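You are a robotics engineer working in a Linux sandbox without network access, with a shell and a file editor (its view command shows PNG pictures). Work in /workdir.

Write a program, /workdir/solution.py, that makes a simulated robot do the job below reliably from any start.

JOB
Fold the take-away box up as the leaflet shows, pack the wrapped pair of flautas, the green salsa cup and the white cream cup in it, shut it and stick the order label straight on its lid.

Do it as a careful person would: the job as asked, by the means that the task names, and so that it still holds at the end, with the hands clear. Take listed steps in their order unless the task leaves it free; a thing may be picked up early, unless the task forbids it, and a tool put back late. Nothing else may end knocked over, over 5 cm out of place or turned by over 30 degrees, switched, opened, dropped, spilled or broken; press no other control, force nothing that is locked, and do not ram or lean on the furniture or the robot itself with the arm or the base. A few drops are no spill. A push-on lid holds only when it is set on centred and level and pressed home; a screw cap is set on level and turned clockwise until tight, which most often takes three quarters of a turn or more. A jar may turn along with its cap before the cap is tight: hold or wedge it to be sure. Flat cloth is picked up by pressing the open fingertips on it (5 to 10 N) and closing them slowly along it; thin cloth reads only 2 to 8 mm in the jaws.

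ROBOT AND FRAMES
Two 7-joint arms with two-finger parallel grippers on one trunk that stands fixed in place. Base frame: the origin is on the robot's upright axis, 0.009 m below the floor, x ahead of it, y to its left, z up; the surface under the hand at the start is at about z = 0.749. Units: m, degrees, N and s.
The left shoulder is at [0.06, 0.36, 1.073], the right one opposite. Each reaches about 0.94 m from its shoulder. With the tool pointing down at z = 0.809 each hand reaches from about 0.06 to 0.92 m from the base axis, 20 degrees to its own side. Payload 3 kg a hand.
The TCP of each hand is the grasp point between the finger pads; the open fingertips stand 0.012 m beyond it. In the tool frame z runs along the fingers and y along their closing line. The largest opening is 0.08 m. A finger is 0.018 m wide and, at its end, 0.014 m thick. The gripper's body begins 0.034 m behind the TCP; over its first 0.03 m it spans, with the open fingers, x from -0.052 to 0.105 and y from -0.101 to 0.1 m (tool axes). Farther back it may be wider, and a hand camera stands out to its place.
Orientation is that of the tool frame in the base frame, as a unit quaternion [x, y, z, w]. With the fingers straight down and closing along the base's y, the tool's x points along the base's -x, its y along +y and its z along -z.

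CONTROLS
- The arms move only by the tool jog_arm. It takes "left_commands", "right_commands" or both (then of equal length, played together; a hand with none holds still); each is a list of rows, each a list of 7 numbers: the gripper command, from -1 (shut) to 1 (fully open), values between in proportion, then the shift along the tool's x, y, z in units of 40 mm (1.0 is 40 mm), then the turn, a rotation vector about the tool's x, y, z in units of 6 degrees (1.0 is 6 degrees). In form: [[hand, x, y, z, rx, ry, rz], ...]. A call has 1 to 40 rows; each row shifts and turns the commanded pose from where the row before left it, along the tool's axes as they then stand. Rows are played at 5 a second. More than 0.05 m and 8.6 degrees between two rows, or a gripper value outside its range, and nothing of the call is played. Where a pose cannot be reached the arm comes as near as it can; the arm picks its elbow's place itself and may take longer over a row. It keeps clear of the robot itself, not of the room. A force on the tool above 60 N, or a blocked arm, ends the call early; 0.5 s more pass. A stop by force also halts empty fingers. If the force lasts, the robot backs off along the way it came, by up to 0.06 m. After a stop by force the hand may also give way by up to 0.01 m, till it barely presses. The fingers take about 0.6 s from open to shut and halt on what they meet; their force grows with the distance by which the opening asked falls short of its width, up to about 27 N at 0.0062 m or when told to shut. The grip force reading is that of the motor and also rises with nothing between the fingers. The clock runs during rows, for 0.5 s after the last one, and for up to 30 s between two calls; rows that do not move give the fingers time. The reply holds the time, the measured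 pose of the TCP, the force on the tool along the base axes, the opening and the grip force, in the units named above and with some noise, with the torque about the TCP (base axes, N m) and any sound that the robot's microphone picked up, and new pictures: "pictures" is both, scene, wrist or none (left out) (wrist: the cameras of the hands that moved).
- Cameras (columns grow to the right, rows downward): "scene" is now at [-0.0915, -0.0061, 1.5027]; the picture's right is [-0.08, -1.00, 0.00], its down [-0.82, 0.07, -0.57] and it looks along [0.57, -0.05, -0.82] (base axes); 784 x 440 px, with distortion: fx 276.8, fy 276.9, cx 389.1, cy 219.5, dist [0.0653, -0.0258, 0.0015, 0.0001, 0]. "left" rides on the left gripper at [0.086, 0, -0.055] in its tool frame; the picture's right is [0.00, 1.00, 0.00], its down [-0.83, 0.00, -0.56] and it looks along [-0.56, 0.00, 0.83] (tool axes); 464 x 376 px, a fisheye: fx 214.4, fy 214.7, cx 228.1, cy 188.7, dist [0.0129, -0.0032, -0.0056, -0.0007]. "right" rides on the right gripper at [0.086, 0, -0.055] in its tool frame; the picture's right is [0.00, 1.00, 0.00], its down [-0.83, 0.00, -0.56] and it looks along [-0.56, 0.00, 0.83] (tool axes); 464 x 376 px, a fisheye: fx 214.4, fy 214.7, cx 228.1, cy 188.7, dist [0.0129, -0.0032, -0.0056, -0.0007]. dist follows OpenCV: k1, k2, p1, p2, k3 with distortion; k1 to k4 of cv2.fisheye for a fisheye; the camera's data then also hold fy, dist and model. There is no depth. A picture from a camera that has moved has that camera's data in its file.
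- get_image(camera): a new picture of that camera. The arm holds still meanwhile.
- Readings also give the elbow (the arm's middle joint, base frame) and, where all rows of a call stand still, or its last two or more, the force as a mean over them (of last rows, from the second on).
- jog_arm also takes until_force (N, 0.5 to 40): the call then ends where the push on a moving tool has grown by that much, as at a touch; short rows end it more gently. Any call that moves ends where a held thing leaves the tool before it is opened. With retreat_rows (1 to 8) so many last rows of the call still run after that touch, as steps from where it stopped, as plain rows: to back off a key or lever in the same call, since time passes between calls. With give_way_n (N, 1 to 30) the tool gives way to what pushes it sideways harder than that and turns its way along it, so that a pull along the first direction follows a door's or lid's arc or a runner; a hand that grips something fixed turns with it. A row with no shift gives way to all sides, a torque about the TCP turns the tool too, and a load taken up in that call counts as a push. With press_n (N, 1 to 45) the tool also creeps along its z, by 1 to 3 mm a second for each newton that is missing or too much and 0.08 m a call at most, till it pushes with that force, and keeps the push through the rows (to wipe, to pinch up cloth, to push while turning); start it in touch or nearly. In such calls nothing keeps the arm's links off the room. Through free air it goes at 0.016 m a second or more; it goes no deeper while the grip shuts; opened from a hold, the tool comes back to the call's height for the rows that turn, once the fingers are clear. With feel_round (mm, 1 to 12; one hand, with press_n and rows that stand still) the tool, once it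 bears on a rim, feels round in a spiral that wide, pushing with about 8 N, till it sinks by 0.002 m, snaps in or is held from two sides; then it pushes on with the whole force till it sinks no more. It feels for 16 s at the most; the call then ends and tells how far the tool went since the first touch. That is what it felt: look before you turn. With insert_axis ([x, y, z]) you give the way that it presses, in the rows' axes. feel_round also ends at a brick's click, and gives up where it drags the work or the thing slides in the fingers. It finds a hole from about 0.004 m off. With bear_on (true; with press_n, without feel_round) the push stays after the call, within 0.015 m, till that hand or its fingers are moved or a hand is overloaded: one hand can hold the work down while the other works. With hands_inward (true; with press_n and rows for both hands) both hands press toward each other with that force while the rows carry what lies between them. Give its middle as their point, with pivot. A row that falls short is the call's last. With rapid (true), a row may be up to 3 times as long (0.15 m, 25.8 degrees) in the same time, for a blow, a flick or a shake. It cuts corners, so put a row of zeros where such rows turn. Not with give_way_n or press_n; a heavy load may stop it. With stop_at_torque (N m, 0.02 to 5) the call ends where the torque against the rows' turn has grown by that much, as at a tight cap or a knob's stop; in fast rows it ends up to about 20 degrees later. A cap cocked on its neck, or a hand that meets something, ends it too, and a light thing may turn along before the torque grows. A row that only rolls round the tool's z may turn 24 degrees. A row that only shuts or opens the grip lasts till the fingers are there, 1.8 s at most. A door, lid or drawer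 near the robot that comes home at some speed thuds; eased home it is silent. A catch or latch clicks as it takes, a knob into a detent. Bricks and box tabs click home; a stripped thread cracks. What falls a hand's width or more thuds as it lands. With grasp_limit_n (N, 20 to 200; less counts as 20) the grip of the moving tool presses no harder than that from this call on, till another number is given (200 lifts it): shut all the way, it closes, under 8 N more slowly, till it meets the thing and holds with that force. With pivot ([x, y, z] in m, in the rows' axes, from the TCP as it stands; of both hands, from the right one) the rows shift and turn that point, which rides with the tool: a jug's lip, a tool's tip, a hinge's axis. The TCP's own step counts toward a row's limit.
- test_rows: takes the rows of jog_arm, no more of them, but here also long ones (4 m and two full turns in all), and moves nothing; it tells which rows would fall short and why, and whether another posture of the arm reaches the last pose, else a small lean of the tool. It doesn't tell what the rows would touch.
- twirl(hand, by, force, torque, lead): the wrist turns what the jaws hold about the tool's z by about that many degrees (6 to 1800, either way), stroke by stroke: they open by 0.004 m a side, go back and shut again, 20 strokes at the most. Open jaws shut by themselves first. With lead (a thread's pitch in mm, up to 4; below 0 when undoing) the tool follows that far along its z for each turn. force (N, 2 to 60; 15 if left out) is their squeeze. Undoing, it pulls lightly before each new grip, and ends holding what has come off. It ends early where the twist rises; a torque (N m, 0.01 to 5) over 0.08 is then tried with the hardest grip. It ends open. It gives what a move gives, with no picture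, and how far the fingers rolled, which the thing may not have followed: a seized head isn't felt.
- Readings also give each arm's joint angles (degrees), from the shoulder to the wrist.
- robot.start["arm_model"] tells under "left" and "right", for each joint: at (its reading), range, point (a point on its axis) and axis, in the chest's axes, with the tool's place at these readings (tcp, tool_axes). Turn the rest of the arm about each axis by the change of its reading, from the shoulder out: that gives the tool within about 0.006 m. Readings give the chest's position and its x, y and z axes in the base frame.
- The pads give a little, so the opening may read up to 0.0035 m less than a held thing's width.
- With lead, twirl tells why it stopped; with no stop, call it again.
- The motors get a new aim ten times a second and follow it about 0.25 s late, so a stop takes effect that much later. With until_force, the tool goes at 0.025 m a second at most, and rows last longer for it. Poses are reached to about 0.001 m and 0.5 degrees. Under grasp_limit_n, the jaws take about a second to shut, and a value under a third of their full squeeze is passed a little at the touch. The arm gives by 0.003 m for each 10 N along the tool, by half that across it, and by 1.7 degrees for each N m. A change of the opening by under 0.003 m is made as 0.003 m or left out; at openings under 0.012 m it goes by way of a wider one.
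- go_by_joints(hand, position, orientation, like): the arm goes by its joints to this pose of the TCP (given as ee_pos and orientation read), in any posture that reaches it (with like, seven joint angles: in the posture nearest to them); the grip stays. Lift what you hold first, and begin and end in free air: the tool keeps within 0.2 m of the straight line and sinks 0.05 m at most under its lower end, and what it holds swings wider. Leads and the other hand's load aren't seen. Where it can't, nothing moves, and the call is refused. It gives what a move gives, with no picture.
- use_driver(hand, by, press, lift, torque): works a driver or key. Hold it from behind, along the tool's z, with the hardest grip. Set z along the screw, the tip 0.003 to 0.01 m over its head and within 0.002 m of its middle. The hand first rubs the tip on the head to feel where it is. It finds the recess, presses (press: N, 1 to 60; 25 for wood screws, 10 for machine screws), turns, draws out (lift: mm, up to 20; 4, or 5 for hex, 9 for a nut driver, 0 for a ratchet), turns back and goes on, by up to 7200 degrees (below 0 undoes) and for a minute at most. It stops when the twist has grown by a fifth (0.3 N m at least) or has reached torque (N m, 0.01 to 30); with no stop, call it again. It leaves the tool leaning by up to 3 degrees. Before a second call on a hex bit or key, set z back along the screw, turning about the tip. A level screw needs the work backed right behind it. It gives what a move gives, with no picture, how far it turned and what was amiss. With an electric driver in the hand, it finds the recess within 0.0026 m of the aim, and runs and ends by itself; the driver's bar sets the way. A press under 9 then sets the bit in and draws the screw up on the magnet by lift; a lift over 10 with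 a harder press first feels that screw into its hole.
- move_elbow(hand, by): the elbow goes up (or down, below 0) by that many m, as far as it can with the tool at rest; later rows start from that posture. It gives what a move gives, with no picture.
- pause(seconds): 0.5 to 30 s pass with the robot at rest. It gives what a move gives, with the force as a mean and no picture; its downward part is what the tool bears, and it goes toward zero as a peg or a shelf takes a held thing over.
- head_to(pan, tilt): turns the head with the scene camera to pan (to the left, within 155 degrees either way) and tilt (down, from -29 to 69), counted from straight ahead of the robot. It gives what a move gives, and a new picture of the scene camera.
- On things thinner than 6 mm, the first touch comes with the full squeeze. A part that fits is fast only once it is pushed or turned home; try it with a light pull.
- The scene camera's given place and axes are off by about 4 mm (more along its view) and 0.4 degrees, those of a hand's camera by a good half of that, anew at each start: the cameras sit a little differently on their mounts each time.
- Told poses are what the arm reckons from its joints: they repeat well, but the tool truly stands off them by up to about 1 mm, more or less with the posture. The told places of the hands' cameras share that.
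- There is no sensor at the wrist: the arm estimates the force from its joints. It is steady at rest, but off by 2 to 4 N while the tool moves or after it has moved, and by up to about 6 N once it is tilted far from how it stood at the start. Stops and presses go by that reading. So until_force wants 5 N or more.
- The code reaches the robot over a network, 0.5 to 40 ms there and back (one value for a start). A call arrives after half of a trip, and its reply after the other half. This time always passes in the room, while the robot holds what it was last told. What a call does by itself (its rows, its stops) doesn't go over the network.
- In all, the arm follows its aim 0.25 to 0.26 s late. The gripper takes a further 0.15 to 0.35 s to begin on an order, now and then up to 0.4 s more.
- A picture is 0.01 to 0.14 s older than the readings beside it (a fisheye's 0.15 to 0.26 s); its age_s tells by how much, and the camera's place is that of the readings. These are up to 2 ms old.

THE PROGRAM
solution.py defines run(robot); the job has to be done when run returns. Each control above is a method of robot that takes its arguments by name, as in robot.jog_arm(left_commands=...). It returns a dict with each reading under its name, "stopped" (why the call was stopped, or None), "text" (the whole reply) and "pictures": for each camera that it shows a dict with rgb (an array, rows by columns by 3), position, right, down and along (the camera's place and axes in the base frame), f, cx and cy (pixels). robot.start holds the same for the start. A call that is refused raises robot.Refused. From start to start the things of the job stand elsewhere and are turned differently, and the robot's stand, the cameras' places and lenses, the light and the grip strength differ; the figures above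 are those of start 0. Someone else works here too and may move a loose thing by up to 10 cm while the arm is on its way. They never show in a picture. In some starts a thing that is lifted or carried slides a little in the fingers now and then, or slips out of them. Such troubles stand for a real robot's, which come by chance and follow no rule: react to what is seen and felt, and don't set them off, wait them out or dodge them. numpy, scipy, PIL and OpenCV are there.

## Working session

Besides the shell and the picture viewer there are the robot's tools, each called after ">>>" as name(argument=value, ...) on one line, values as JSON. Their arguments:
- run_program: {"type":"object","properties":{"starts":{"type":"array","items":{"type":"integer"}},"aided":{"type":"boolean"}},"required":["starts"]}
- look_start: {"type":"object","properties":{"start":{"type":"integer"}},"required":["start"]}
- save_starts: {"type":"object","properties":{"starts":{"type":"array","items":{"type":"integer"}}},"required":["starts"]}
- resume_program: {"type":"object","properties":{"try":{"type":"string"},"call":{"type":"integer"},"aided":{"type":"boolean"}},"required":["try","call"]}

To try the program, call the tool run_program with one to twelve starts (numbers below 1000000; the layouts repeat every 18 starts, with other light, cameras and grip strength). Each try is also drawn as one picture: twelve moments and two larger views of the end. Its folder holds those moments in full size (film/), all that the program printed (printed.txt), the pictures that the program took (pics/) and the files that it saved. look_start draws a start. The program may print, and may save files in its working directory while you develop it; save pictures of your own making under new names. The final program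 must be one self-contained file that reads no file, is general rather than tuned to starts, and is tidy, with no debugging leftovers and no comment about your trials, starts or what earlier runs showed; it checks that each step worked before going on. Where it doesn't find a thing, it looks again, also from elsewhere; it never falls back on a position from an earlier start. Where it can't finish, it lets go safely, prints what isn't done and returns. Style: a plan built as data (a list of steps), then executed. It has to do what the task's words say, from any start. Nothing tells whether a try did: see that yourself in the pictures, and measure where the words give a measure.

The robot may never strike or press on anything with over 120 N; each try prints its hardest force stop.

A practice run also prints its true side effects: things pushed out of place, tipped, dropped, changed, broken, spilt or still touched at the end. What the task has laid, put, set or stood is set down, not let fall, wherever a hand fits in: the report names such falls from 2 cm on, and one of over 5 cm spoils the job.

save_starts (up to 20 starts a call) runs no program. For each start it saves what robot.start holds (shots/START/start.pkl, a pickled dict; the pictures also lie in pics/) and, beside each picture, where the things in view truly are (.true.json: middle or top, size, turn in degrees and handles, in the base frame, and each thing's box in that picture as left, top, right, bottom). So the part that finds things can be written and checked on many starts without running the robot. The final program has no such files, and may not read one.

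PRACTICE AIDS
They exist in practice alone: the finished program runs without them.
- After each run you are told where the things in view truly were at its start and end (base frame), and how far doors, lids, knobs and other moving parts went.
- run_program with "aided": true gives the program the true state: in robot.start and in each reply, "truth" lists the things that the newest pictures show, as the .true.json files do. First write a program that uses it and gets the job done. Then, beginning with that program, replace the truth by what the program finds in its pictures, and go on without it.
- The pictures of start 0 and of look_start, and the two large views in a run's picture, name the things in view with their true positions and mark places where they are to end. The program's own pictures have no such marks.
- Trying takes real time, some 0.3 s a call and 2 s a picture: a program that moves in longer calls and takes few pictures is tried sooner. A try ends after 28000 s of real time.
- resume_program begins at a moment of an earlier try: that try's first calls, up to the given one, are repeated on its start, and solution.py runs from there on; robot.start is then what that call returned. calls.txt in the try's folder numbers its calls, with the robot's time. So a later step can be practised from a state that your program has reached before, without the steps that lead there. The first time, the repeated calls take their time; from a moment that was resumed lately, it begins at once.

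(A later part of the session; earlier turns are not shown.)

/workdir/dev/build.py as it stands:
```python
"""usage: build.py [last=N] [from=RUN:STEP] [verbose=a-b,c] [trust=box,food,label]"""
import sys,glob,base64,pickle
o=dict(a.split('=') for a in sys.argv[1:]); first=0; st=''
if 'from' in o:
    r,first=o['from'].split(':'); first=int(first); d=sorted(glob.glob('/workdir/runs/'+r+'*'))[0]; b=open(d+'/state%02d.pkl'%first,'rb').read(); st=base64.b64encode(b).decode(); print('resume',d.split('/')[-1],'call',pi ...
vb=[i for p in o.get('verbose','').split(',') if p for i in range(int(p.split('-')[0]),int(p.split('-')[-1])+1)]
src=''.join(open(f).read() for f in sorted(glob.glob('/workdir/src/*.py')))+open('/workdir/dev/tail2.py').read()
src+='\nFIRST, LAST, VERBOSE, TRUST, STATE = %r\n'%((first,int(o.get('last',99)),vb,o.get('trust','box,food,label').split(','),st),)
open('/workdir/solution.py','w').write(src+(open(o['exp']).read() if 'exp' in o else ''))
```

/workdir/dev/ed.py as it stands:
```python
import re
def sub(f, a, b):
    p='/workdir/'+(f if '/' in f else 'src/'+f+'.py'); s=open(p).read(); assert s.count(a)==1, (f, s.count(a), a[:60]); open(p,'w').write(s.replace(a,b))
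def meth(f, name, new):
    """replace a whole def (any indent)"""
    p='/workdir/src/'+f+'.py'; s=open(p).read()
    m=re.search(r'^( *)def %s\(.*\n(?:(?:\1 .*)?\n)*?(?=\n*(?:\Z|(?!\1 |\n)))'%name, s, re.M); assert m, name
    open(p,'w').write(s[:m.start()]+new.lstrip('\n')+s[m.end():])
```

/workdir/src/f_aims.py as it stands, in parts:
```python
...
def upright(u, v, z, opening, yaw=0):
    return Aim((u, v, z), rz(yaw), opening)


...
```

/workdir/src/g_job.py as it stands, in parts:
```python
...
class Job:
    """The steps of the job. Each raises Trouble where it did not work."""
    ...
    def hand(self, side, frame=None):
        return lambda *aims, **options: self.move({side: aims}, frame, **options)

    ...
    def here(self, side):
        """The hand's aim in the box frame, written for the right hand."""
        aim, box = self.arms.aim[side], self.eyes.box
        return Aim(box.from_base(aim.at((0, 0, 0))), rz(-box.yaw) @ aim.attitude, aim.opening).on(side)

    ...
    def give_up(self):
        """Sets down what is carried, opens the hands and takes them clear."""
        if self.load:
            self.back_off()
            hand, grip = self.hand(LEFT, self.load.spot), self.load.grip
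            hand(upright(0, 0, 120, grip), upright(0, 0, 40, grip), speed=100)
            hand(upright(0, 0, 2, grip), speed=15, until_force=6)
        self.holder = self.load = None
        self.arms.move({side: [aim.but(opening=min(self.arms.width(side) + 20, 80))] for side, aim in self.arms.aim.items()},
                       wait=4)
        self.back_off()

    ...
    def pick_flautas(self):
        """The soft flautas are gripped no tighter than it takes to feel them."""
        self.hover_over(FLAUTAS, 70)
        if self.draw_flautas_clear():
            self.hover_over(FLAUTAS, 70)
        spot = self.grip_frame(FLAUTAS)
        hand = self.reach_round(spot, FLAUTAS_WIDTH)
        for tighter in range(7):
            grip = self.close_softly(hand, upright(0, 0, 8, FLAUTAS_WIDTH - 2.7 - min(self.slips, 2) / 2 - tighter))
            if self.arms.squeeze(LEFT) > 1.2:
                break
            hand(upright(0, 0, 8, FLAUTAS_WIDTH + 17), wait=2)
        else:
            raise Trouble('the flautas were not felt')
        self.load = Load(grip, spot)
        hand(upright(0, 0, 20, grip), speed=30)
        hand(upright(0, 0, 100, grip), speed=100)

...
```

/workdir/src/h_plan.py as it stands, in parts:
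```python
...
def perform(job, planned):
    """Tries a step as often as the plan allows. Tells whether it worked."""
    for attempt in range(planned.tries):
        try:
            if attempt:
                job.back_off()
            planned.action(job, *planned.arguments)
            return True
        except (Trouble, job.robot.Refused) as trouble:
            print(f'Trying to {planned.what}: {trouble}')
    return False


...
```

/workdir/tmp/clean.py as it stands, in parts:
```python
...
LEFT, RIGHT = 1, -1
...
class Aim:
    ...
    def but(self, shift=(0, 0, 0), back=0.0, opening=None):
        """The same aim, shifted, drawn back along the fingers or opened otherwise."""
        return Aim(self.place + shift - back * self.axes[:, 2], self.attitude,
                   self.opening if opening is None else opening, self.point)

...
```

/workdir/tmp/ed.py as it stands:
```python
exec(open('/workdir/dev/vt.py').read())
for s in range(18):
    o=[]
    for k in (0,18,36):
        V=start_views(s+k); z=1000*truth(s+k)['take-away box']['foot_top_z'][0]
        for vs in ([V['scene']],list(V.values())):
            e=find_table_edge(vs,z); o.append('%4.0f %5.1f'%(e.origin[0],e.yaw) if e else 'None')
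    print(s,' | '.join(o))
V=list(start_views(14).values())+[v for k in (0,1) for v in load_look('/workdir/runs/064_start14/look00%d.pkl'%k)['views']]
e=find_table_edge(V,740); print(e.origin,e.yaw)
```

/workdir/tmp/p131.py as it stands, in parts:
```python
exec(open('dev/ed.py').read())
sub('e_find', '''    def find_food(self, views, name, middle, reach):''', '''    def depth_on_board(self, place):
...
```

```bash
cd /workdir && grep -v 'look\|   box' runs/131_start51/log.txt | cut -c1-150 | head -70
```

```text
== 23 pack the flautas @223
 t368 L[653 209 927] w80.1  
   flautas [589 212 85] err [-0.4 -1.6  0. ]
   salsa cup [679 163 0] err [-0.4  0.4  0. ]
   cream cup [685 249 0] err [-1.4  0.4  0. ]
 t373 L[0 0 110] w70.0  
   flautas [590 215 85] err [0.6 1.4 0. ]
 t375 L[0 0 40] w70.0  
   flautas [617 190 85] err [ 0.6  1.4 -1. ]
 t377 L[0 0 40] w70.0  
   flautas [618 189 85] err [ 1.6  0.4 -1. ]
 t379 L[0 0 36] w66.9  
 t381 L[0 0 8] w66.9  
 t382 L[0 0 8] w54.9  
 t384 L[0 -27 8] w54.9  
 t386 L[0 -27 8] w66.9  
 t387 L[0 -27 80] w66.9  
 t390 L[628 189 927] w80.1  
   flautas [595 188 -89] err [-0.4  0.4 -1. ]
   salsa cup [678 163 0] err [-1.4  0.4  0. ]
   cream cup [685 248 0] err [-1.4 -0.6  0. ]
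 t394 L[0 0 110] w70.0  
   flautas [596 189 -88] err [0.6 1.4 0. ]
 t396 L[0 0 40] w70.0  
   flautas [596 189 -87] err [0.6 1.4 1. ]
 t398 L[0 0 36] w66.9  
 t400 L[0 0 8] w66.9  
 t401 L[0 0 8] w61.0  
 t402 L[0 0 8] w66.9  
 t403 L[0 0 8] w61.9  
 t404 L[0 0 8] w66.9  
 t406 L[0 0 8] w61.9  
 t407 L[0 0 8] w66.9  
 t408 L[0 0 8] w61.0  
 t409 L[0 0 8] w66.9  
 t410 L[0 0 8] w61.9  
 t411 L[0 0 8] w66.9  
 t413 L[0 0 8] w49.0 g8  
 t414 L[0 0 20] w49.0 g8  
 t415 L[0 0 100] w49.0 g8  
 t418 L[-20 0 110] w49.0 g8  
 t422 L[0 1 38] w49.0 g8  
 t424 L[0 1 26] w49.0 g8  
 t425 L[0 1 26] w58.0  
 t427 L[-4 1 80] w58.0  
 t428 L[-10 0 115] w79.8  
   flautas [453 -96 -90] err [-0.4  1.8  0. ]
== 24 push the flautas to the back @277
 t431 R[-20 -205 170] w80.1  
 t433 L[-10 0 115] w79.8  
   flautas [453 -96 -90] err [0.1 1.9 0. ]
 t437 R[-2 -97 80] w70.0  
 t439 R[-2 -97 56] d[0 0 12] w70.0 stopped in row 7 (right hand): TOUCH 
 t440 R[-2 -84 69] d[0 0 2] w70.0 F[-1 -1 6]  
 t442 L[-90 1 90] w79.8  
 t443 L[-90 1 30] w79.8  
 t446 L[-46 1 20] w79.8  
 t447 L[-56 1 100] w79.8  
 t451 R[-20 -205 170] w80.1  
 t453 L[-10 0 115] w79.8  
   flautas [486 -96 -90] err [0.3 1.6 0. ]
 t457 L[-30 200 150] w79.8  
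END box[-1 1 0] y-0 t0 BW=90 L=-58 LIW=95 LLW=81 LWT=84 RLW=81 TF=69 flaut[34 -1 15] y-0 t0
```

```bash
cd /workdir && for d in runs/129_* runs/130_* runs/118_* runs/116_*; do echo -n "$(basename $d | sed s/_start/:/) "; awk '/^==/{s=$0} s~/pack the flautas/ && /L\[0 0 20\]/ {printf "%s %s; ", $5, $6}' $d/log.txt; done; echo; grep -h 'slid\|slip\|thud' runs/1[123]*/log.txt | grep -v 'left the tool' | cut -c1-150 | head; grep -h TROUBLE runs/11[268]_*/log.txt runs/129_*/log.txt runs/130_*/log.txt runs/095_*/log.txt | sort | uniq -c | cut -c1-150
```

```text
129:24 w48.1 g3; 129:36 w47.7 g2; 129:38 w47.9 g6; 129:39 w48.8 g8; 129:42 w48.6 g4; 129:43 w48.8 g3; 129:44 w47.5 g4; 129:45 w48.7 g8; 129:46 w47.3 g3; 129:47 w48.7 g9; 129:48 w47.5 g5; 129:49 w49.1 g4; 130:37 w48.0 g3; 130:41 w47.8 g3; 130:50 w47.7 g8; 130:51 130:52 w47.8 g3; 130:53 w48.2 g4; 118:20 w48.3 g4; 118:24 w48.1 g3; 118:26 w47.4 g4; 118:29 w48.1 ; 118:34 w48.4 g3; 118:36 w47.4 ; w47.0 ; w47.0 ; w47.0 ; 118:37 w48.0 g3; 118:40 w48.1 g3; 118:41 w47.8 g3; 118:57 w48.1 g6; 118:60 w48.6 g4; w47.9 g7; 118:63 w48.6 g2; 116:18 w48.6 g6; 116:19 w48.8 g3; 116:20 116:21 w47.5 ; 116:22 w48.4 g4; 116:23 w48.4 g4; 116:24 116:25 w49.0 g6; 116:26 116:27 w48.4 g3; 116:28 w48.9 g2; 116:31 w47.5 g4; 
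== 1 slide the flat box to the table edge @12
== 1 slide the flat box to the table edge @12
== 1 slide the flat box to the table edge @12
== 1 slide the flat box to the table edge @12
== 1 slide the flat box to the table edge @12
== 1 slide the flat box to the table edge @12
== 1 slide the flat box to the table edge @12
== 1 slide the flat box to the table edge @12
== 1 slide the flat box to the table edge @12
== 1 slide the flat box to the table edge @12
      4 TROUBLE a finger landed beside the flautas
      3 TROUBLE a finger landed beside the salsa cup
      1 TROUBLE stopped in row 2 (right hand): the force on the tool passed its limit at 60 N (the readings are from after the stop); the commanded po
      1 TROUBLE stopped in row 3 (left hand): the force on the tool passed its limit at 60 N (the readings are from after the stop); the commanded pos
      1 TROUBLE stopped in row 3 (right hand): the force on the tool passed its limit at 92 N (the readings are from after the stop); the commanded po
      4 TROUBLE the cream cup is no longer to be seen
     22 TROUBLE the flautas are not in the fingers
      2 TROUBLE the lid does not go down
      1 TROUBLE the salsa cup is no longer to be seen
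      1 TROUBLE the salsa cup is not in the box
      2 TROUBLE the table's edge is not to be seen
```

```bash
cd /workdir && cat > tmp/p132.py <<'EOF'
exec(open('dev/ed.py').read())
sub('g_job', "FLAUTAS_WIDTH - 2.7 -", "FLAUTAS_WIDTH - 2.3 -")
sub('h_plan', "except (Trouble, job.robot.Refused) as trouble:", "except (Trouble, job.robot.Refused, ValueError, cv2.error) as trouble:")
EOF
python tmp/p132.py && python -c "import numpy as np; print(np.linalg.LinAlgError.__mro__)" && cat > tmp/e132.py <<'EOF'
Job.box_moved = lambda *a: True
EOF
python dev/build.py trust= from=130_start51:23 last=24 exp=tmp/e132.py
```

```text
(<class 'numpy.linalg.LinAlgError'>, <class 'ValueError'>, <class 'Exception'>, <class 'BaseException'>, <class 'object'>)
resume 130_start51 call 223
```

>>> resume_program(try="130_start51", call=223, aided=true)

```text
start 51: the program ran to its end; ended at 451 s after 66 calls; force stops 0; side effects: none; picture: runs/132_start51/film.png
truly, at the start (base frame, m): take-away box middle [0.488, -0.171, 0.737], turned -62.0 degrees; wrapped pair of flautas middle [0.589, 0.214, 0.757], turned 85.0 degrees; take-away box inside top [0.492, -0.169, 0.739], turned -62.0 degrees; green salsa cup middle [0.679, 0.163, 0.756], turned 85.0 degrees; white cream cup middle [0.686, 0.249, 0.756], turned 85.0 degrees; order label middle [0.495, -0.491, 0.811], turned -102.0 degrees; take-away box right wall top middle [0.566, -0.316, 0.737], turned to 0.0 degrees (shut 90.0, open 0.0); take-away box right outer wall middle [0.55, -0.285, 0.737], turned to 0.0 degrees (shut 90.0, open 0.0); take-away box right inner wall middle [0.583, -0.346, 0.737], turned to 0.0 degrees (shut 90.0, open 0.0); take-away box right front ear middle [0.466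, -0.322, 0.737], turned to -0.0 degrees (shut 90.0, open 0.0); label feeder middle [0.52, -0.497, 0.773], turned -102.0 degrees; take-away box right back ear middle [0.627, -0.235, 0.737], turned to 0.0 degrees (shut 90.0, open 0.0); pink prep board middle [0.643, 0.209, 0.74], turned 85.0 degrees; take-away box left lid wing middle [0.599, 0.014, 0.737], turned to 0.0 degrees (shut 90.0, open 0.0); take-away box front wall middle [0.407, -0.215, 0.737], turned to 0.0 degrees (shut 90.0, open 0.0); take-away box left back ear middle [0.511, -0.02, 0.737], turned to 0.0 degrees (shut 90.0, open 0.0)
truly, at the end (base frame, m): take-away box middle [0.451, -0.097, 0.737], turned -90.0 degrees; wrapped pair of flautas middle [0.597, 0.189, 0.757], turned 93.0 degrees; take-away box inside top [0.455, -0.097, 0.739], turned -90.0 degrees; green salsa cup middle [0.679, 0.163, 0.756], turned 85.0 degrees; white cream cup middle [0.686, 0.249, 0.756], turned 85.0 degrees; order label middle [0.495, -0.491, 0.811], turned -102.0 degrees; take-away box right wall top middle [0.45, -0.192, 0.8], turned to 89.4 degrees (shut 90.0, open 0.0); pink prep board middle [0.643, 0.209, 0.74], turned 85.0 degrees; take-away box right lid wing middle [0.551, -0.188, 0.853], turned to 80.6 degrees (shut 90.0, open 0.0); take-away box right outer wall middle [0.45, -0.195, 0.769], turned to 89.6 degrees (shut 90.0, open 0.0); take-away box right inner wall middle [0.451, -0.188, 0.769], turned to 90.0 degrees (shut 90.0, open 0.0); take-away box left lid wing middle [0.552, -0.005, 0.853], turned to 77.3 degrees (shut 90.0, open 0.0); label feeder middle [0.52, -0.497, 0.773], turned -102.0 degrees; take-away box left wall top middle [0.452, -0.002, 0.801], turned to 84.5 degrees (shut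 90.0, open 0.0); take-away box front wall middle [0.389, -0.097, 0.769], turned to 89.5 degrees (shut 90.0, open 0.0); take-away box lid middle [0.563, -0.098, 0.833], turned to -56.6 degrees (shut 90.0, open 0.0)
truly, parts that move: take-away box right wall top turns from 90 (shut) to 0 (open) degrees: 0 at the start, 0 to 89.4 on the way, 89.4 at the end; take-away box right outer wall turns from 90 (shut) to 0 (open) degrees: 0 at the start, 0 to 89.6 on the way, 89.6 at the end; take-away box right inner wall turns from 90 (shut) to 0 (open) degrees: 0 at the start, 0 to 90 on the way, 90 at the end; take-away box right front ear turns from 90 (shut) to 0 (open) degrees: -0 at the start, -0 to 89.5 on the way, 89.5 at the end; take-away box right back ear turns from 90 (shut) to 0 (open) degrees: 0 at the start, 0 to 0 on the way, 0 at the end; take-away box left lid wing turns from 90 (shut) to 0 (open) degrees: 0 at the start, 0 to 80.9 on the way, 77.3 at the end; take-away box front wall turns from 90 (shut) to 0 (open) degrees: 0 at the start, 0 to 89.5 on the way, 89.5 at the end; take-away box left back ear turns from 90 (shut) to 0 (open) degrees: 0 at the start, 0 to 0 on the way, 0 at the end
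Trying to pack the flautas: the box has been moved
Trying to pack the flautas: the box has been moved
Trying to pack the flautas: the box has been moved
Trying to pack the flautas: the box has been moved
```

```bash
cd /workdir && grep -v 'look\|   box' runs/132_start51/log.txt | cut -c1-150 | tail -22
```

```text
 t410 L[0 0 8] w61.9  
 t412 L[0 0 8] w66.9  
 t413 L[0 0 8] w49.3 g6  
 t414 L[0 0 20] w49.3 g6  
 t416 L[0 0 100] w49.3 g6  
 t419 L[-20 0 110] w49.3 g5  
TROUBLE the box has been moved
 t422 L[426 -99 896] w49.3 g5  
 t424 L[-20 0 110] w49.3 g6  
TROUBLE the box has been moved
 t427 L[425 -97 896] w49.3 g5  
 t430 L[-20 0 110] w49.3 g5  
TROUBLE the box has been moved
 t433 L[425 -97 896] w49.3 g5  
 t436 L[-20 0 110] w49.3 g5  
TROUBLE the box has been moved
GAVE UP
 t438 L[425 -97 896] w49.3 g5  
 t443 L[0 0 40] d[0 0 -2] w49.3 g5  
 t446 L[0 0 2] d[-0 0 11] w49.3 g6 stopped in row 11 (left hand): TOUCH 
 t448 L[597 189 758] w69.2 R[431 -302 906] w80.1  
 t451 L[597 189 887] w69.2  
```

```bash
cd /workdir && python - <<'EOF'
exec(open('dev/ed.py').read())
sub('g_job', "hand(upright(0, 0, 120, grip), upright(0, 0, 40, grip), speed=100)", "self.hand(LEFT)(self.here(LEFT).but((0, 0, 40)), speed=100)\n            hand(upright(0, 0, 180, grip), upright(0, 0, 40, grip), speed=100)")
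EOF
sed -n 40,140p dev/fake.py | cut -c1-260
```

```text
        s.w={h:80. for h in s.q}; s.t=0; s.box=None; s.ang={}; s.snaps=[]; s.n=0; s.quiet=False; s.worst={}
        th={}
        for f in sum([glob.glob(f'/workdir/shots/{n%18+k}/pics/*.true.json') for k in (36,18,0)],[]):
            for t in json.load(open(f))['things']: th[t['name']]=t
        s.th=th; s.start['truth']=list(th.values()); s.z=1000*th['take-away box']['foot_top_z'][0]
        def blk(c,yaw,size,z0,z1):
            v=np.array([(a*size[0]/2,b*size[1]/2,z) for a in (-1,1) for b in (-1,1) for z in (z0,z1)])
            return hull_pts(v)@Rot.from_euler('z',yaw,degrees=True).as_matrix().T+[c[0],c[1],s.z]
        l=th['order label']; a=np.radians(l['yaw']+90)
        s.obs={'feeder':blk(1000*np.array(l['centre'][:2])+28*np.array([np.cos(a),np.sin(a)]),l['yaw'],(120,120),0,75)}
        s.obs['food']=np.vstack([blk(1000*np.array(th[k]['centre']),th[k]['yaw'],1000*np.array(th[k]['size']),8,34) for k in ('wrapped pair of flautas','green salsa cup','white cream cup')])
        s.tree={k:cKDTree(v) for k,v in s.obs.items()}
    def ik(s,h,p,R):
        q=s.q[h].copy(); lo,hi=s.lim[h]+np.radians([[1],[-1]]); hi[3]=-np.radians(32)
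        for it in range(40):
            T=frames(h,q); e=np.r_[p-T[8][:3,3],.3*Rot.from_matrix(R@T[8][:3,:3].T).as_rotvec()]
            if it>1 and np.linalg.norm(e)<2e-5: break
            J=np.array([np.r_[np.cross(T[i][:3,2],T[8][:3,3]-T[i][:3,3]),.3*T[i][:3,2]] for i in range(1,8)]).T
            W=np.diag(np.clip(np.minimum(q-lo,hi-q)/.12,.02,1))
            Ji=W@J.T@np.linalg.inv(J@W@J.T+1e-5*np.eye(6))
            dq=Ji@e; dq*=min(1,.15/(np.abs(dq).max()+1e-9))
            q=np.clip(q+dq*(.4 if it<3 else 1)+(np.eye(7)-Ji@J)@(s.home[h]-q)*(.003 if it==0 else 0),lo,hi)
        s.q[h]=q; return np.linalg.norm(e)*1000
    def geo(s,h):
        T=frames(h,s.q[h]); R=T[8][:3,:3]; p=1000*T[8][:3,3]+12*R[:,2]
        g={k:(v@R.T+p,0) for k,v in hand_parts(s.w[h]).items()}; g.update(cap_pts(capsules(h,T))); return g
    def clear(s,m):
        G={h:s.geo(h) for h in s.q}
        def upd(k,d,what):
            if k not in m or d<m[k][0]: m[k]=(d,what)
        Rt={k:(cKDTree(p),r,p.mean(0),np.linalg.norm(p-p.mean(0),axis=1).max()) for k,(p,r) in G['right'].items()}
        for k,(p,r) in G['left'].items():
            c=p.mean(0); rad=np.linalg.norm(p-c,axis=1).max()
            for k2,(t,r2,c2,rad2) in Rt.items():
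                if np.linalg.norm(c-c2)-rad-rad2-r-r2<60: upd('arms',t.query(p,distance_upper_bound=200)[0].min()-r-r2,k+'/'+k2)
        for h in G:
            for k,(p,r) in G[h].items():
                if k[0]!='f' or k[1]=='o': upd('table',p[:,2].min()-r-s.z,h[0]+k)
                upd('platform',np.hypot(np.maximum(p[:,0]-167,0),np.maximum(p[:,2]-740,0)).min()-r,h[0]+k)
                if p[:,2].min()-r-s.z<110:
                    for o,t in s.tree.items(): upd(o,t.query(p,distance_upper_bound=100)[0].min()-r,h[0]+k)
            d=np.degrees(np.minimum(s.q[h]-s.lim[h][0],s.lim[h][1]-s.q[h])); upd('joint',d.min(),h[0]+str(d.argmin()+1))
    def jog_arm(s,left_commands=None,right_commands=None,**kw):
        C={h:c for h,c in (('left',left_commands),('right',right_commands)) if c}; m={}; s.n+=1; err=0
        for i in range(len(list(C.values())[0])):
            for h,c in C.items():
                r=np.array(c[i]); p,R=s.cmd[h]; assert np.linalg.norm(r[1:4])<=1.25 and abs(r[0])<=1
                s.cmd[h]=(p+R@r[1:4]*.04,R@Rot.from_rotvec(np.radians(6*r[4:])).as_matrix()); s.w[h]=40*(r[0]+1)
                err=max(err,s.ik(h,*s.cmd[h]))
            s.t+=.2; s.clear(m)
        s.t+=.5; lim=dict(arms=13,table=-7,feeder=12,food=8,joint=4,platform=10)
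        bad={k:v for k,v in m.items() if v[0]<lim[k]}
        if err>1: bad['IK']=(-err,'')
        for k,v in bad.items():
            if k not in s.worst or v[0]<s.worst[k][0]: s.worst[k]=(round(v[0]),v[1],s.n)
        return s.reply(' '.join('%s:%.0f(%s)'%(k,*v) for k,v in bad.items())+(''.join(' '+str(to_read(h,s.q[h]).round().astype(int).tolist()) for h in C) if os.environ.get('J') else ''))
    def reply(s,text=''):
        r={'t':s.t,'stopped':None,'text':text,'pictures':{}}
        for h in s.q:
            r.update({h+'_ee_pos':s.cmd[h][0],h+'_orientation':Rot.from_matrix(s.cmd[h][1]).as_quat(),h+'_force':[0,0,0],h+'_grasp_force':0,h+'_gripper_width':s.w[h]/1000,h+'_joint angles':to_read(h,s.q[h]).round()})
        return r
    def go_by_joints(s,hand,position,orientation,like):
        s.q[hand]=to_q(hand,like); s.cmd[hand]=(np.array(position),Rot.from_quat(orientation).as_matrix()); e=s.ik(hand,*s.cmd[hand]); s.t+=3; return s.reply('IK %.0f'%e)
    def get_image(s,camera): return s.reply()
    def pause(s,seconds): s.t+=seconds; return s.reply()
    def state(s,F,ang):
        s.ang.update(ang); out={k:F.to_base(v) for k,v in zip(s.prog['PANELS'],s.prog['folded'](s.ang))}; G={h:s.geo(h) for h in s.q}; o=[]
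        for k,v in out.items():
            n=np.cross(v[1]-v[0],v[-1]-v[0]); n/=np.linalg.norm(n); t=cKDTree(hull_pts(np.vstack([v+n*1.3,v-n*1.3]),4))
            for h in G:
                for p,(pts,r) in G[h].items():
                    d=t.query(pts,distance_upper_bound=100)[0].min()-r
                    if d<(3 if p in('fA','fB') else 9): o.append('%s%s-%s:%.0f'%(h[0],p,k,d))
        s.prog['log']('   #%d near'%len(s.snaps),', '.join(o)); s.snaps.append((F,out,G))
    def draw(s,idx,path='/workdir/tmp/m.png'):
        rows=[]
        for i in idx:
            F,out,G=s.snaps[i]; row=[]
            for ax,ay,oy in (((0,-1,0),(0,0,-1),400),((1,0,0),(0,0,-1),400),((0,-1,0),(-1,0,0),280)):
                sc=.7; im=np.full((int(440*sc),int(640*sc),3),255,np.uint8)
                pr=lambda P:((F.from_base(P)@np.array([ax,ay]).T+[320,oy])*sc).round().astype(np.int32)
                def poly(P,col,r=0,a=.25):
                    q=pr(P)
                    if r: q=np.vstack([q+(sc*r*np.array([np.cos(t),np.sin(t)])).astype(np.int32) for t in np.arange(16)*np.pi/8])
                    q=cv2.convexHull(q); l=im.copy(); cv2.fillPoly(l,[q],col); cv2.addWeighted(l,a,im,1-a,0,im); cv2.polylines(im,[q],True,col,1,cv2.LINE_AA)
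                for v in s.obs.values(): poly(v,(90,90,90))
                for h,col in (('left',(200,60,0)),('right',(0,0,220))):
                    for p,r in G[h].values(): poly(p,col,r,.1 if r else .2)
                for v in out.values(): poly(v,(0,140,0),0,.15)
                if ay[2]: cv2.line(im,(0,int(oy*sc)),(999,int(oy*sc)),(0,0,0))
                cv2.putText(im,str(i),(3,15),0,.5,(0,0,0)); im[:,-1]=0; row.append(im)
            rows.append(np.hstack(row))
        cv2.imwrite(path,np.vstack(rows))
if __name__=='__main__':
    os.chdir(os.environ.get('WD','/workdir/tmp')); prog={}; exec(open('/workdir/solution.py').read(),prog)
    f=Fake(int(sys.argv[1]),prog)
    for d in os.environ.get('Q','').split():
        for l in open(glob.glob('/workdir/runs/%s*/joints.txt'%d)[0]):
            h='left' if l[0]=='1' else 'right'; f.q[h]=to_q(h,eval(l[l.rindex('['):])); T=frames(h,f.q[h])[8]; f.cmd[h]=(T[:3,3],T[:3,:3])
        f.start.update(f.reply())
    prog['run'](f)
```

```bash
cd /workdir && ls src && cat src/*.py > solution.py && wc solution.py && python -c "import ast;ast.parse(open('solution.py').read());print('ok')" && grep -n -i -E "truth|open\(|pickle|debug|start [0-9]|layout" solution.py; cp solution.py tmp/solution_clean_133.py
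```

```text
a_head.py
b_motion.py
c_box.py
d_sight.py
e_find.py
f_aims.py
g_job.py
h_plan.py
 1659  9891 83585 solution.py
ok
```

>>> run_program(starts=[66,67,68,69,70,71,72,73,74,75,76,77])

```text
start 66: the program ran to its end; ended at 712 s after 490 calls; force stops 0; side effects: none; picture: runs/133_start66/film.png
truly, at the start (base frame, m): take-away box middle [0.587, -0.03, 0.735], turned -119.0 degrees; wrapped pair of flautas middle [0.617, 0.378, 0.754], turned -74.0 degrees; take-away box inside top [0.591, -0.032, 0.736], turned -119.0 degrees; green salsa cup middle [0.517, 0.39, 0.754], turned -74.0 degrees; white cream cup middle [0.538, 0.314, 0.754], turned -74.0 degrees; order label middle [0.573, -0.389, 0.809], turned -72.0 degrees; pink prep board middle [0.565, 0.363, 0.737], turned -74.0 degrees; take-away box right back ear middle [0.608, -0.182, 0.735], turned to 0.0 degrees (shut 90.0, open 0.0); take-away box right wall top middle [0.507, -0.175, 0.735], turned to 0.0 degrees (shut 90.0, open 0.0); take-away box right outer wall middle [0.524, -0.144, 0.735], turned to 0.0 degrees (shut 90.0, open 0.0); take-away box right inner wall middle [0.491, -0.205, 0.735], turned to 0.0 degrees (shut 90.0, open 0.0); label feeder middle [0.597, -0.381, 0.771], turned -72.0 degrees; take-away box right lid wing middle [0.696, -0.217, 0.735], turned to 0.0 degrees (shut 90.0, open 0.0); take-away box back wall middle [0.669, -0.075, 0.735], turned to -0.0 degrees (shut 90.0, open 0.0); take-away box right front ear middle [0.448, -0.093, 0.735], turned to -0.0 degrees (shut 90.0, open 0.0); take-away box lid middle [0.749, -0.12, 0.735], turned to -0.0 degrees (shut 90.0, open 0.0)
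truly, at the end (base frame, m): order label middle [0.502, -0.04, 0.797], turned -91.0 degrees; take-away box right wall top middle [0.502, -0.102, 0.798], turned to 89.4 degrees (shut 90.0, open 0.0); take-away box lid middle [0.504, -0.007, 0.796], turned to 91.5 degrees (shut 90.0, open 0.0); take-away box left wall top middle [0.504, 0.089, 0.798], turned to 91.4 degrees (shut 90.0, open 0.0); take-away box back wall middle [0.564, -0.007, 0.767], turned to 90.7 degrees (shut 90.0, open 0.0); take-away box right outer wall middle [0.502, -0.105, 0.767], turned to 89.6 degrees (shut 90.0, open 0.0); take-away box right lid wing middle [0.503, -0.094, 0.772], turned to 89.1 degrees (shut 90.0, open 0.0); take-away box right inner wall middle [0.502, -0.098, 0.767], turned to 90.0 degrees (shut 90.0, open 0.0); take-away box left inner wall middle [0.504, 0.085, 0.767], turned to 88.0 degrees (shut 90.0, open 0.0); take-away box left outer wall middle [0.504, 0.092, 0.767], turned to 89.6 degrees (shut 90.0, open 0.0); take-away box tuck flap middle [0.445, -0.006, 0.765], turned to 88.1 degrees (shut 90.0, open 0.0); take-away box front wall middle [0.441, -0.006, 0.766], turned to 89.4 degrees (shut 90.0, open 0.0); label feeder middle [0.598, -0.381, 0.771], turned -71.0 degrees; pink prep board middle [0.565, 0.366, 0.737], turned -75.0 degrees; box leaflet middle [0.983, 0.065, 0.866], turned -90.0 degrees
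truly, parts that move: take-away box right back ear turns from 90 (shut) to 0 (open) degrees: 0 at the start, 0 to 131.2 on the way, 89.5 at the end; take-away box right wall top turns from 90 (shut) to 0 (open) degrees: 0 at the start, 0 to 99.3 on the way, 89.4 at the end; take-away box right outer wall turns from 90 (shut) to 0 (open) degrees: 0 at the start, 0 to 90.8 on the way, 89.6 at the end; take-away box right inner wall turns from 90 (shut) to 0 (open) degrees: 0 at the start, 0 to 107.9 on the way, 90 at the end; take-away box right lid wing turns from 90 (shut) to 0 (open) degrees: 0 at the start, -0.3 to 144.3 on the way, 89.1 at the end; take-away box back wall turns from 90 (shut) to 0 (open) degrees: -0 at the start, -0 to 135.2 on the way, 90.7 at the end; take-away box right front ear turns from 90 (shut) to 0 (open) degrees: -0 at the start, -0 to 143.2 on the way, 89.5 at the end; take-away box lid turns from 90 (shut) to 0 (open) degrees: -0 at the start, -100.4 to 91.5 on the way, 91.5 at the end
Trying to pack the cream cup: the cream cup is no longer to be seen
The box is folded, packed, shut and labelled.

start 67: the program ran to its end; ended at 718 s after 487 calls; force stops 0; side effects: none; picture: runs/133_start67/film.png
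truly, at the start (base frame, m): take-away box middle [0.533, 0.114, 0.746], turned -134.0 degrees; wrapped pair of flautas middle [0.499, 0.517, 0.765], turned -22.0 degrees; take-away box inside top [0.536, 0.111, 0.748], turned -134.0 degrees; green salsa cup middle [0.428, 0.448, 0.765], turned -22.0 degrees; white cream cup middle [0.502, 0.417, 0.765], turned -22.0 degrees; order label middle [0.533, -0.37, 0.82], turned -63.0 degrees; take-away box lid middle [0.666, -0.013, 0.746], turned to 0.0 degrees (shut 90.0, open 0.0); take-away box tuck flap middle [0.73, -0.073, 0.746], turned to -0.0 degrees (shut 90.0, open 0.0); take-away box right lid wing middle [0.591, -0.094, 0.746], turned to 0.0 degrees (shut 90.0, open 0.0); take-away box left lid wing middle [0.743, 0.066, 0.746], turned to 0.0 degrees (shut 90.0, open 0.0); take-away box back wall middle [0.6, 0.05, 0.746], turned to -0.0 degrees (shut 90.0, open 0.0); take-away box right back ear middle [0.515, -0.038, 0.746], turned to 0.0 degrees (shut 90.0, open 0.0); take-away box left back ear middle [0.684, 0.14, 0.746], turned to 0.0 degrees (shut 90.0, open 0.0); box leaflet middle [0.944, 0.131, 0.878], turned -86.0 degrees; pink prep board middle [0.48, 0.468, 0.749], turned -22.0 degrees; take-away box right outer wall middle [0.443, 0.02, 0.746], turned to 0.0 degrees (shut 90.0, open 0.0)
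truly, at the end (base frame, m): order label middle [0.455, -0.015, 0.809], turned -91.0 degrees; take-away box right wall top middle [0.454, -0.076, 0.81], turned to 88.6 degrees (shut 90.0, open 0.0); take-away box lid middle [0.454, 0.019, 0.807], turned to 91.5 degrees (shut 90.0, open 0.0); take-away box left wall top middle [0.454, 0.115, 0.809], turned to 91.3 degrees (shut 90.0, open 0.0); take-away box back wall middle [0.515, 0.019, 0.778], turned to 90.7 degrees (shut 90.0, open 0.0); take-away box right outer wall middle [0.454, -0.079, 0.778], turned to 89.6 degrees (shut 90.0, open 0.0); take-away box right lid wing middle [0.454, -0.068, 0.784], turned to 89.1 degrees (shut 90.0, open 0.0); take-away box right inner wall middle [0.454, -0.072, 0.779], turned to 90.7 degrees (shut 90.0, open 0.0); take-away box left inner wall middle [0.454, 0.111, 0.778], turned to 88.0 degrees (shut 90.0, open 0.0); take-away box left outer wall middle [0.454, 0.118, 0.778], turned to 89.6 degrees (shut 90.0, open 0.0); take-away box tuck flap middle [0.395, 0.019, 0.777], turned to 88.1 degrees (shut 90.0, open 0.0); take-away box front wall middle [0.392, 0.019, 0.778], turned to 89.4 degrees (shut 90.0, open 0.0); label feeder middle [0.556, -0.358, 0.782], turned -63.0 degrees; box leaflet middle [0.944, 0.131, 0.878], turned -86.0 degrees
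truly, parts that move: take-away box lid turns from 90 (shut) to 0 (open) degrees: 0 at the start, -99.1 to 91.5 on the way, 91.5 at the end; take-away box tuck flap turns from 90 (shut) to 0 (open) degrees: -0 at the start, -0 to 124.1 on the way, 88.1 at the end; take-away box right lid wing turns from 90 (shut) to 0 (open) degrees: 0 at the start, -0.6 to 146.4 on the way, 89.1 at the end; take-away box left lid wing turns from 90 (shut) to 0 (open) degrees: 0 at the start, -3.6 to 144.5 on the way, 89 at the end; take-away box back wall turns from 90 (shut) to 0 (open) degrees: -0 at the start, -0 to 134.8 on the way, 90.7 at the end; take-away box right back ear turns from 90 (shut) to 0 (open) degrees: 0 at the start, 0 to 130.6 on the way, 89.5 at the end; take-away box left back ear turns from 90 (shut) to 0 (open) degrees: 0 at the start, -0.1 to 138.7 on the way, 89.5 at the end; take-away box right outer wall turns from 90 (shut) to 0 (open) degrees: 0 at the start, 0 to 90.8 on the way, 89.6 at the end
The box is folded, packed, shut and labelled.

start 68: the program ran to its end; ended at 695 s after 482 calls; force stops 0; side effects: none; picture: runs/133_start68/film.png
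truly, at the start (base frame, m): take-away box middle [0.506, -0.002, 0.741], turned -96.0 degrees; wrapped pair of flautas middle [0.502, 0.328, 0.76], turned -78.0 degrees; take-away box inside top [0.509, -0.003, 0.743], turned -96.0 degrees; green salsa cup middle [0.4, 0.346, 0.76], turned -78.0 degrees; white cream cup middle [0.415, 0.272, 0.76], turned -78.0 degrees; order label middle [0.583, -0.401, 0.815], turned -75.0 degrees; pink prep board middle [0.447, 0.317, 0.743], turned -78.0 degrees; take-away box left inner wall middle [0.528, 0.196, 0.741], turned to 0.0 degrees (shut 90.0, open 0.0); take-away box right outer wall middle [0.491, -0.131, 0.741], turned to 0.0 degrees (shut 90.0, open 0.0); take-away box right wall top middle [0.487, -0.166, 0.741], turned to 0.0 degrees (shut 90.0, open 0.0); take-away box left wall top middle [0.524, 0.162, 0.741], turned to 0.0 degrees (shut 90.0, open 0.0); take-away box right back ear middle [0.583, -0.134, 0.741], turned to 0.0 degrees (shut 90.0, open 0.0); take-away box right inner wall middle [0.483, -0.2, 0.741], turned to 0.0 degrees (shut 90.0, open 0.0); take-away box right front ear middle [0.401, -0.113, 0.741], turned to -0.0 degrees (shut 90.0, open 0.0); take-away box left outer wall middle [0.52, 0.127, 0.741], turned to 0.0 degrees (shut 90.0, open 0.0); take-away box back wall middle [0.598, -0.013, 0.741], turned to -0.0 degrees (shut 90.0, open 0.0)
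truly, at the end (base frame, m): order label middle [0.451, -0.058, 0.804], turned -90.0 degrees; take-away box right wall top middle [0.45, -0.118, 0.804], turned to 87.5 degrees (shut 90.0, open 0.0); take-away box lid middle [0.451, -0.023, 0.802], turned to 91.5 degrees (shut 90.0, open 0.0); take-away box left wall top middle [0.45, 0.072, 0.804], turned to 91.4 degrees (shut 90.0, open 0.0); take-away box back wall middle [0.511, -0.023, 0.773], turned to 90.7 degrees (shut 90.0, open 0.0); take-away box right outer wall middle [0.45, -0.122, 0.773], turned to 89.6 degrees (shut 90.0, open 0.0); take-away box right lid wing middle [0.451, -0.111, 0.778], turned to 89.1 degrees (shut 90.0, open 0.0); take-away box right inner wall middle [0.45, -0.115, 0.773], turned to 91.8 degrees (shut 90.0, open 0.0); take-away box left inner wall middle [0.45, 0.068, 0.773], turned to 87.9 degrees (shut 90.0, open 0.0); take-away box left outer wall middle [0.45, 0.075, 0.773], turned to 89.6 degrees (shut 90.0, open 0.0); take-away box tuck flap middle [0.392, -0.023, 0.771], turned to 88.1 degrees (shut 90.0, open 0.0); take-away box front wall middle [0.389, -0.023, 0.772], turned to 89.4 degrees (shut 90.0, open 0.0); label feeder middle [0.609, -0.395, 0.777], turned -75.0 degrees; pink prep board middle [0.447, 0.317, 0.743], turned -78.0 degrees; box leaflet middle [0.905, 0.101, 0.872], turned -89.0 degrees
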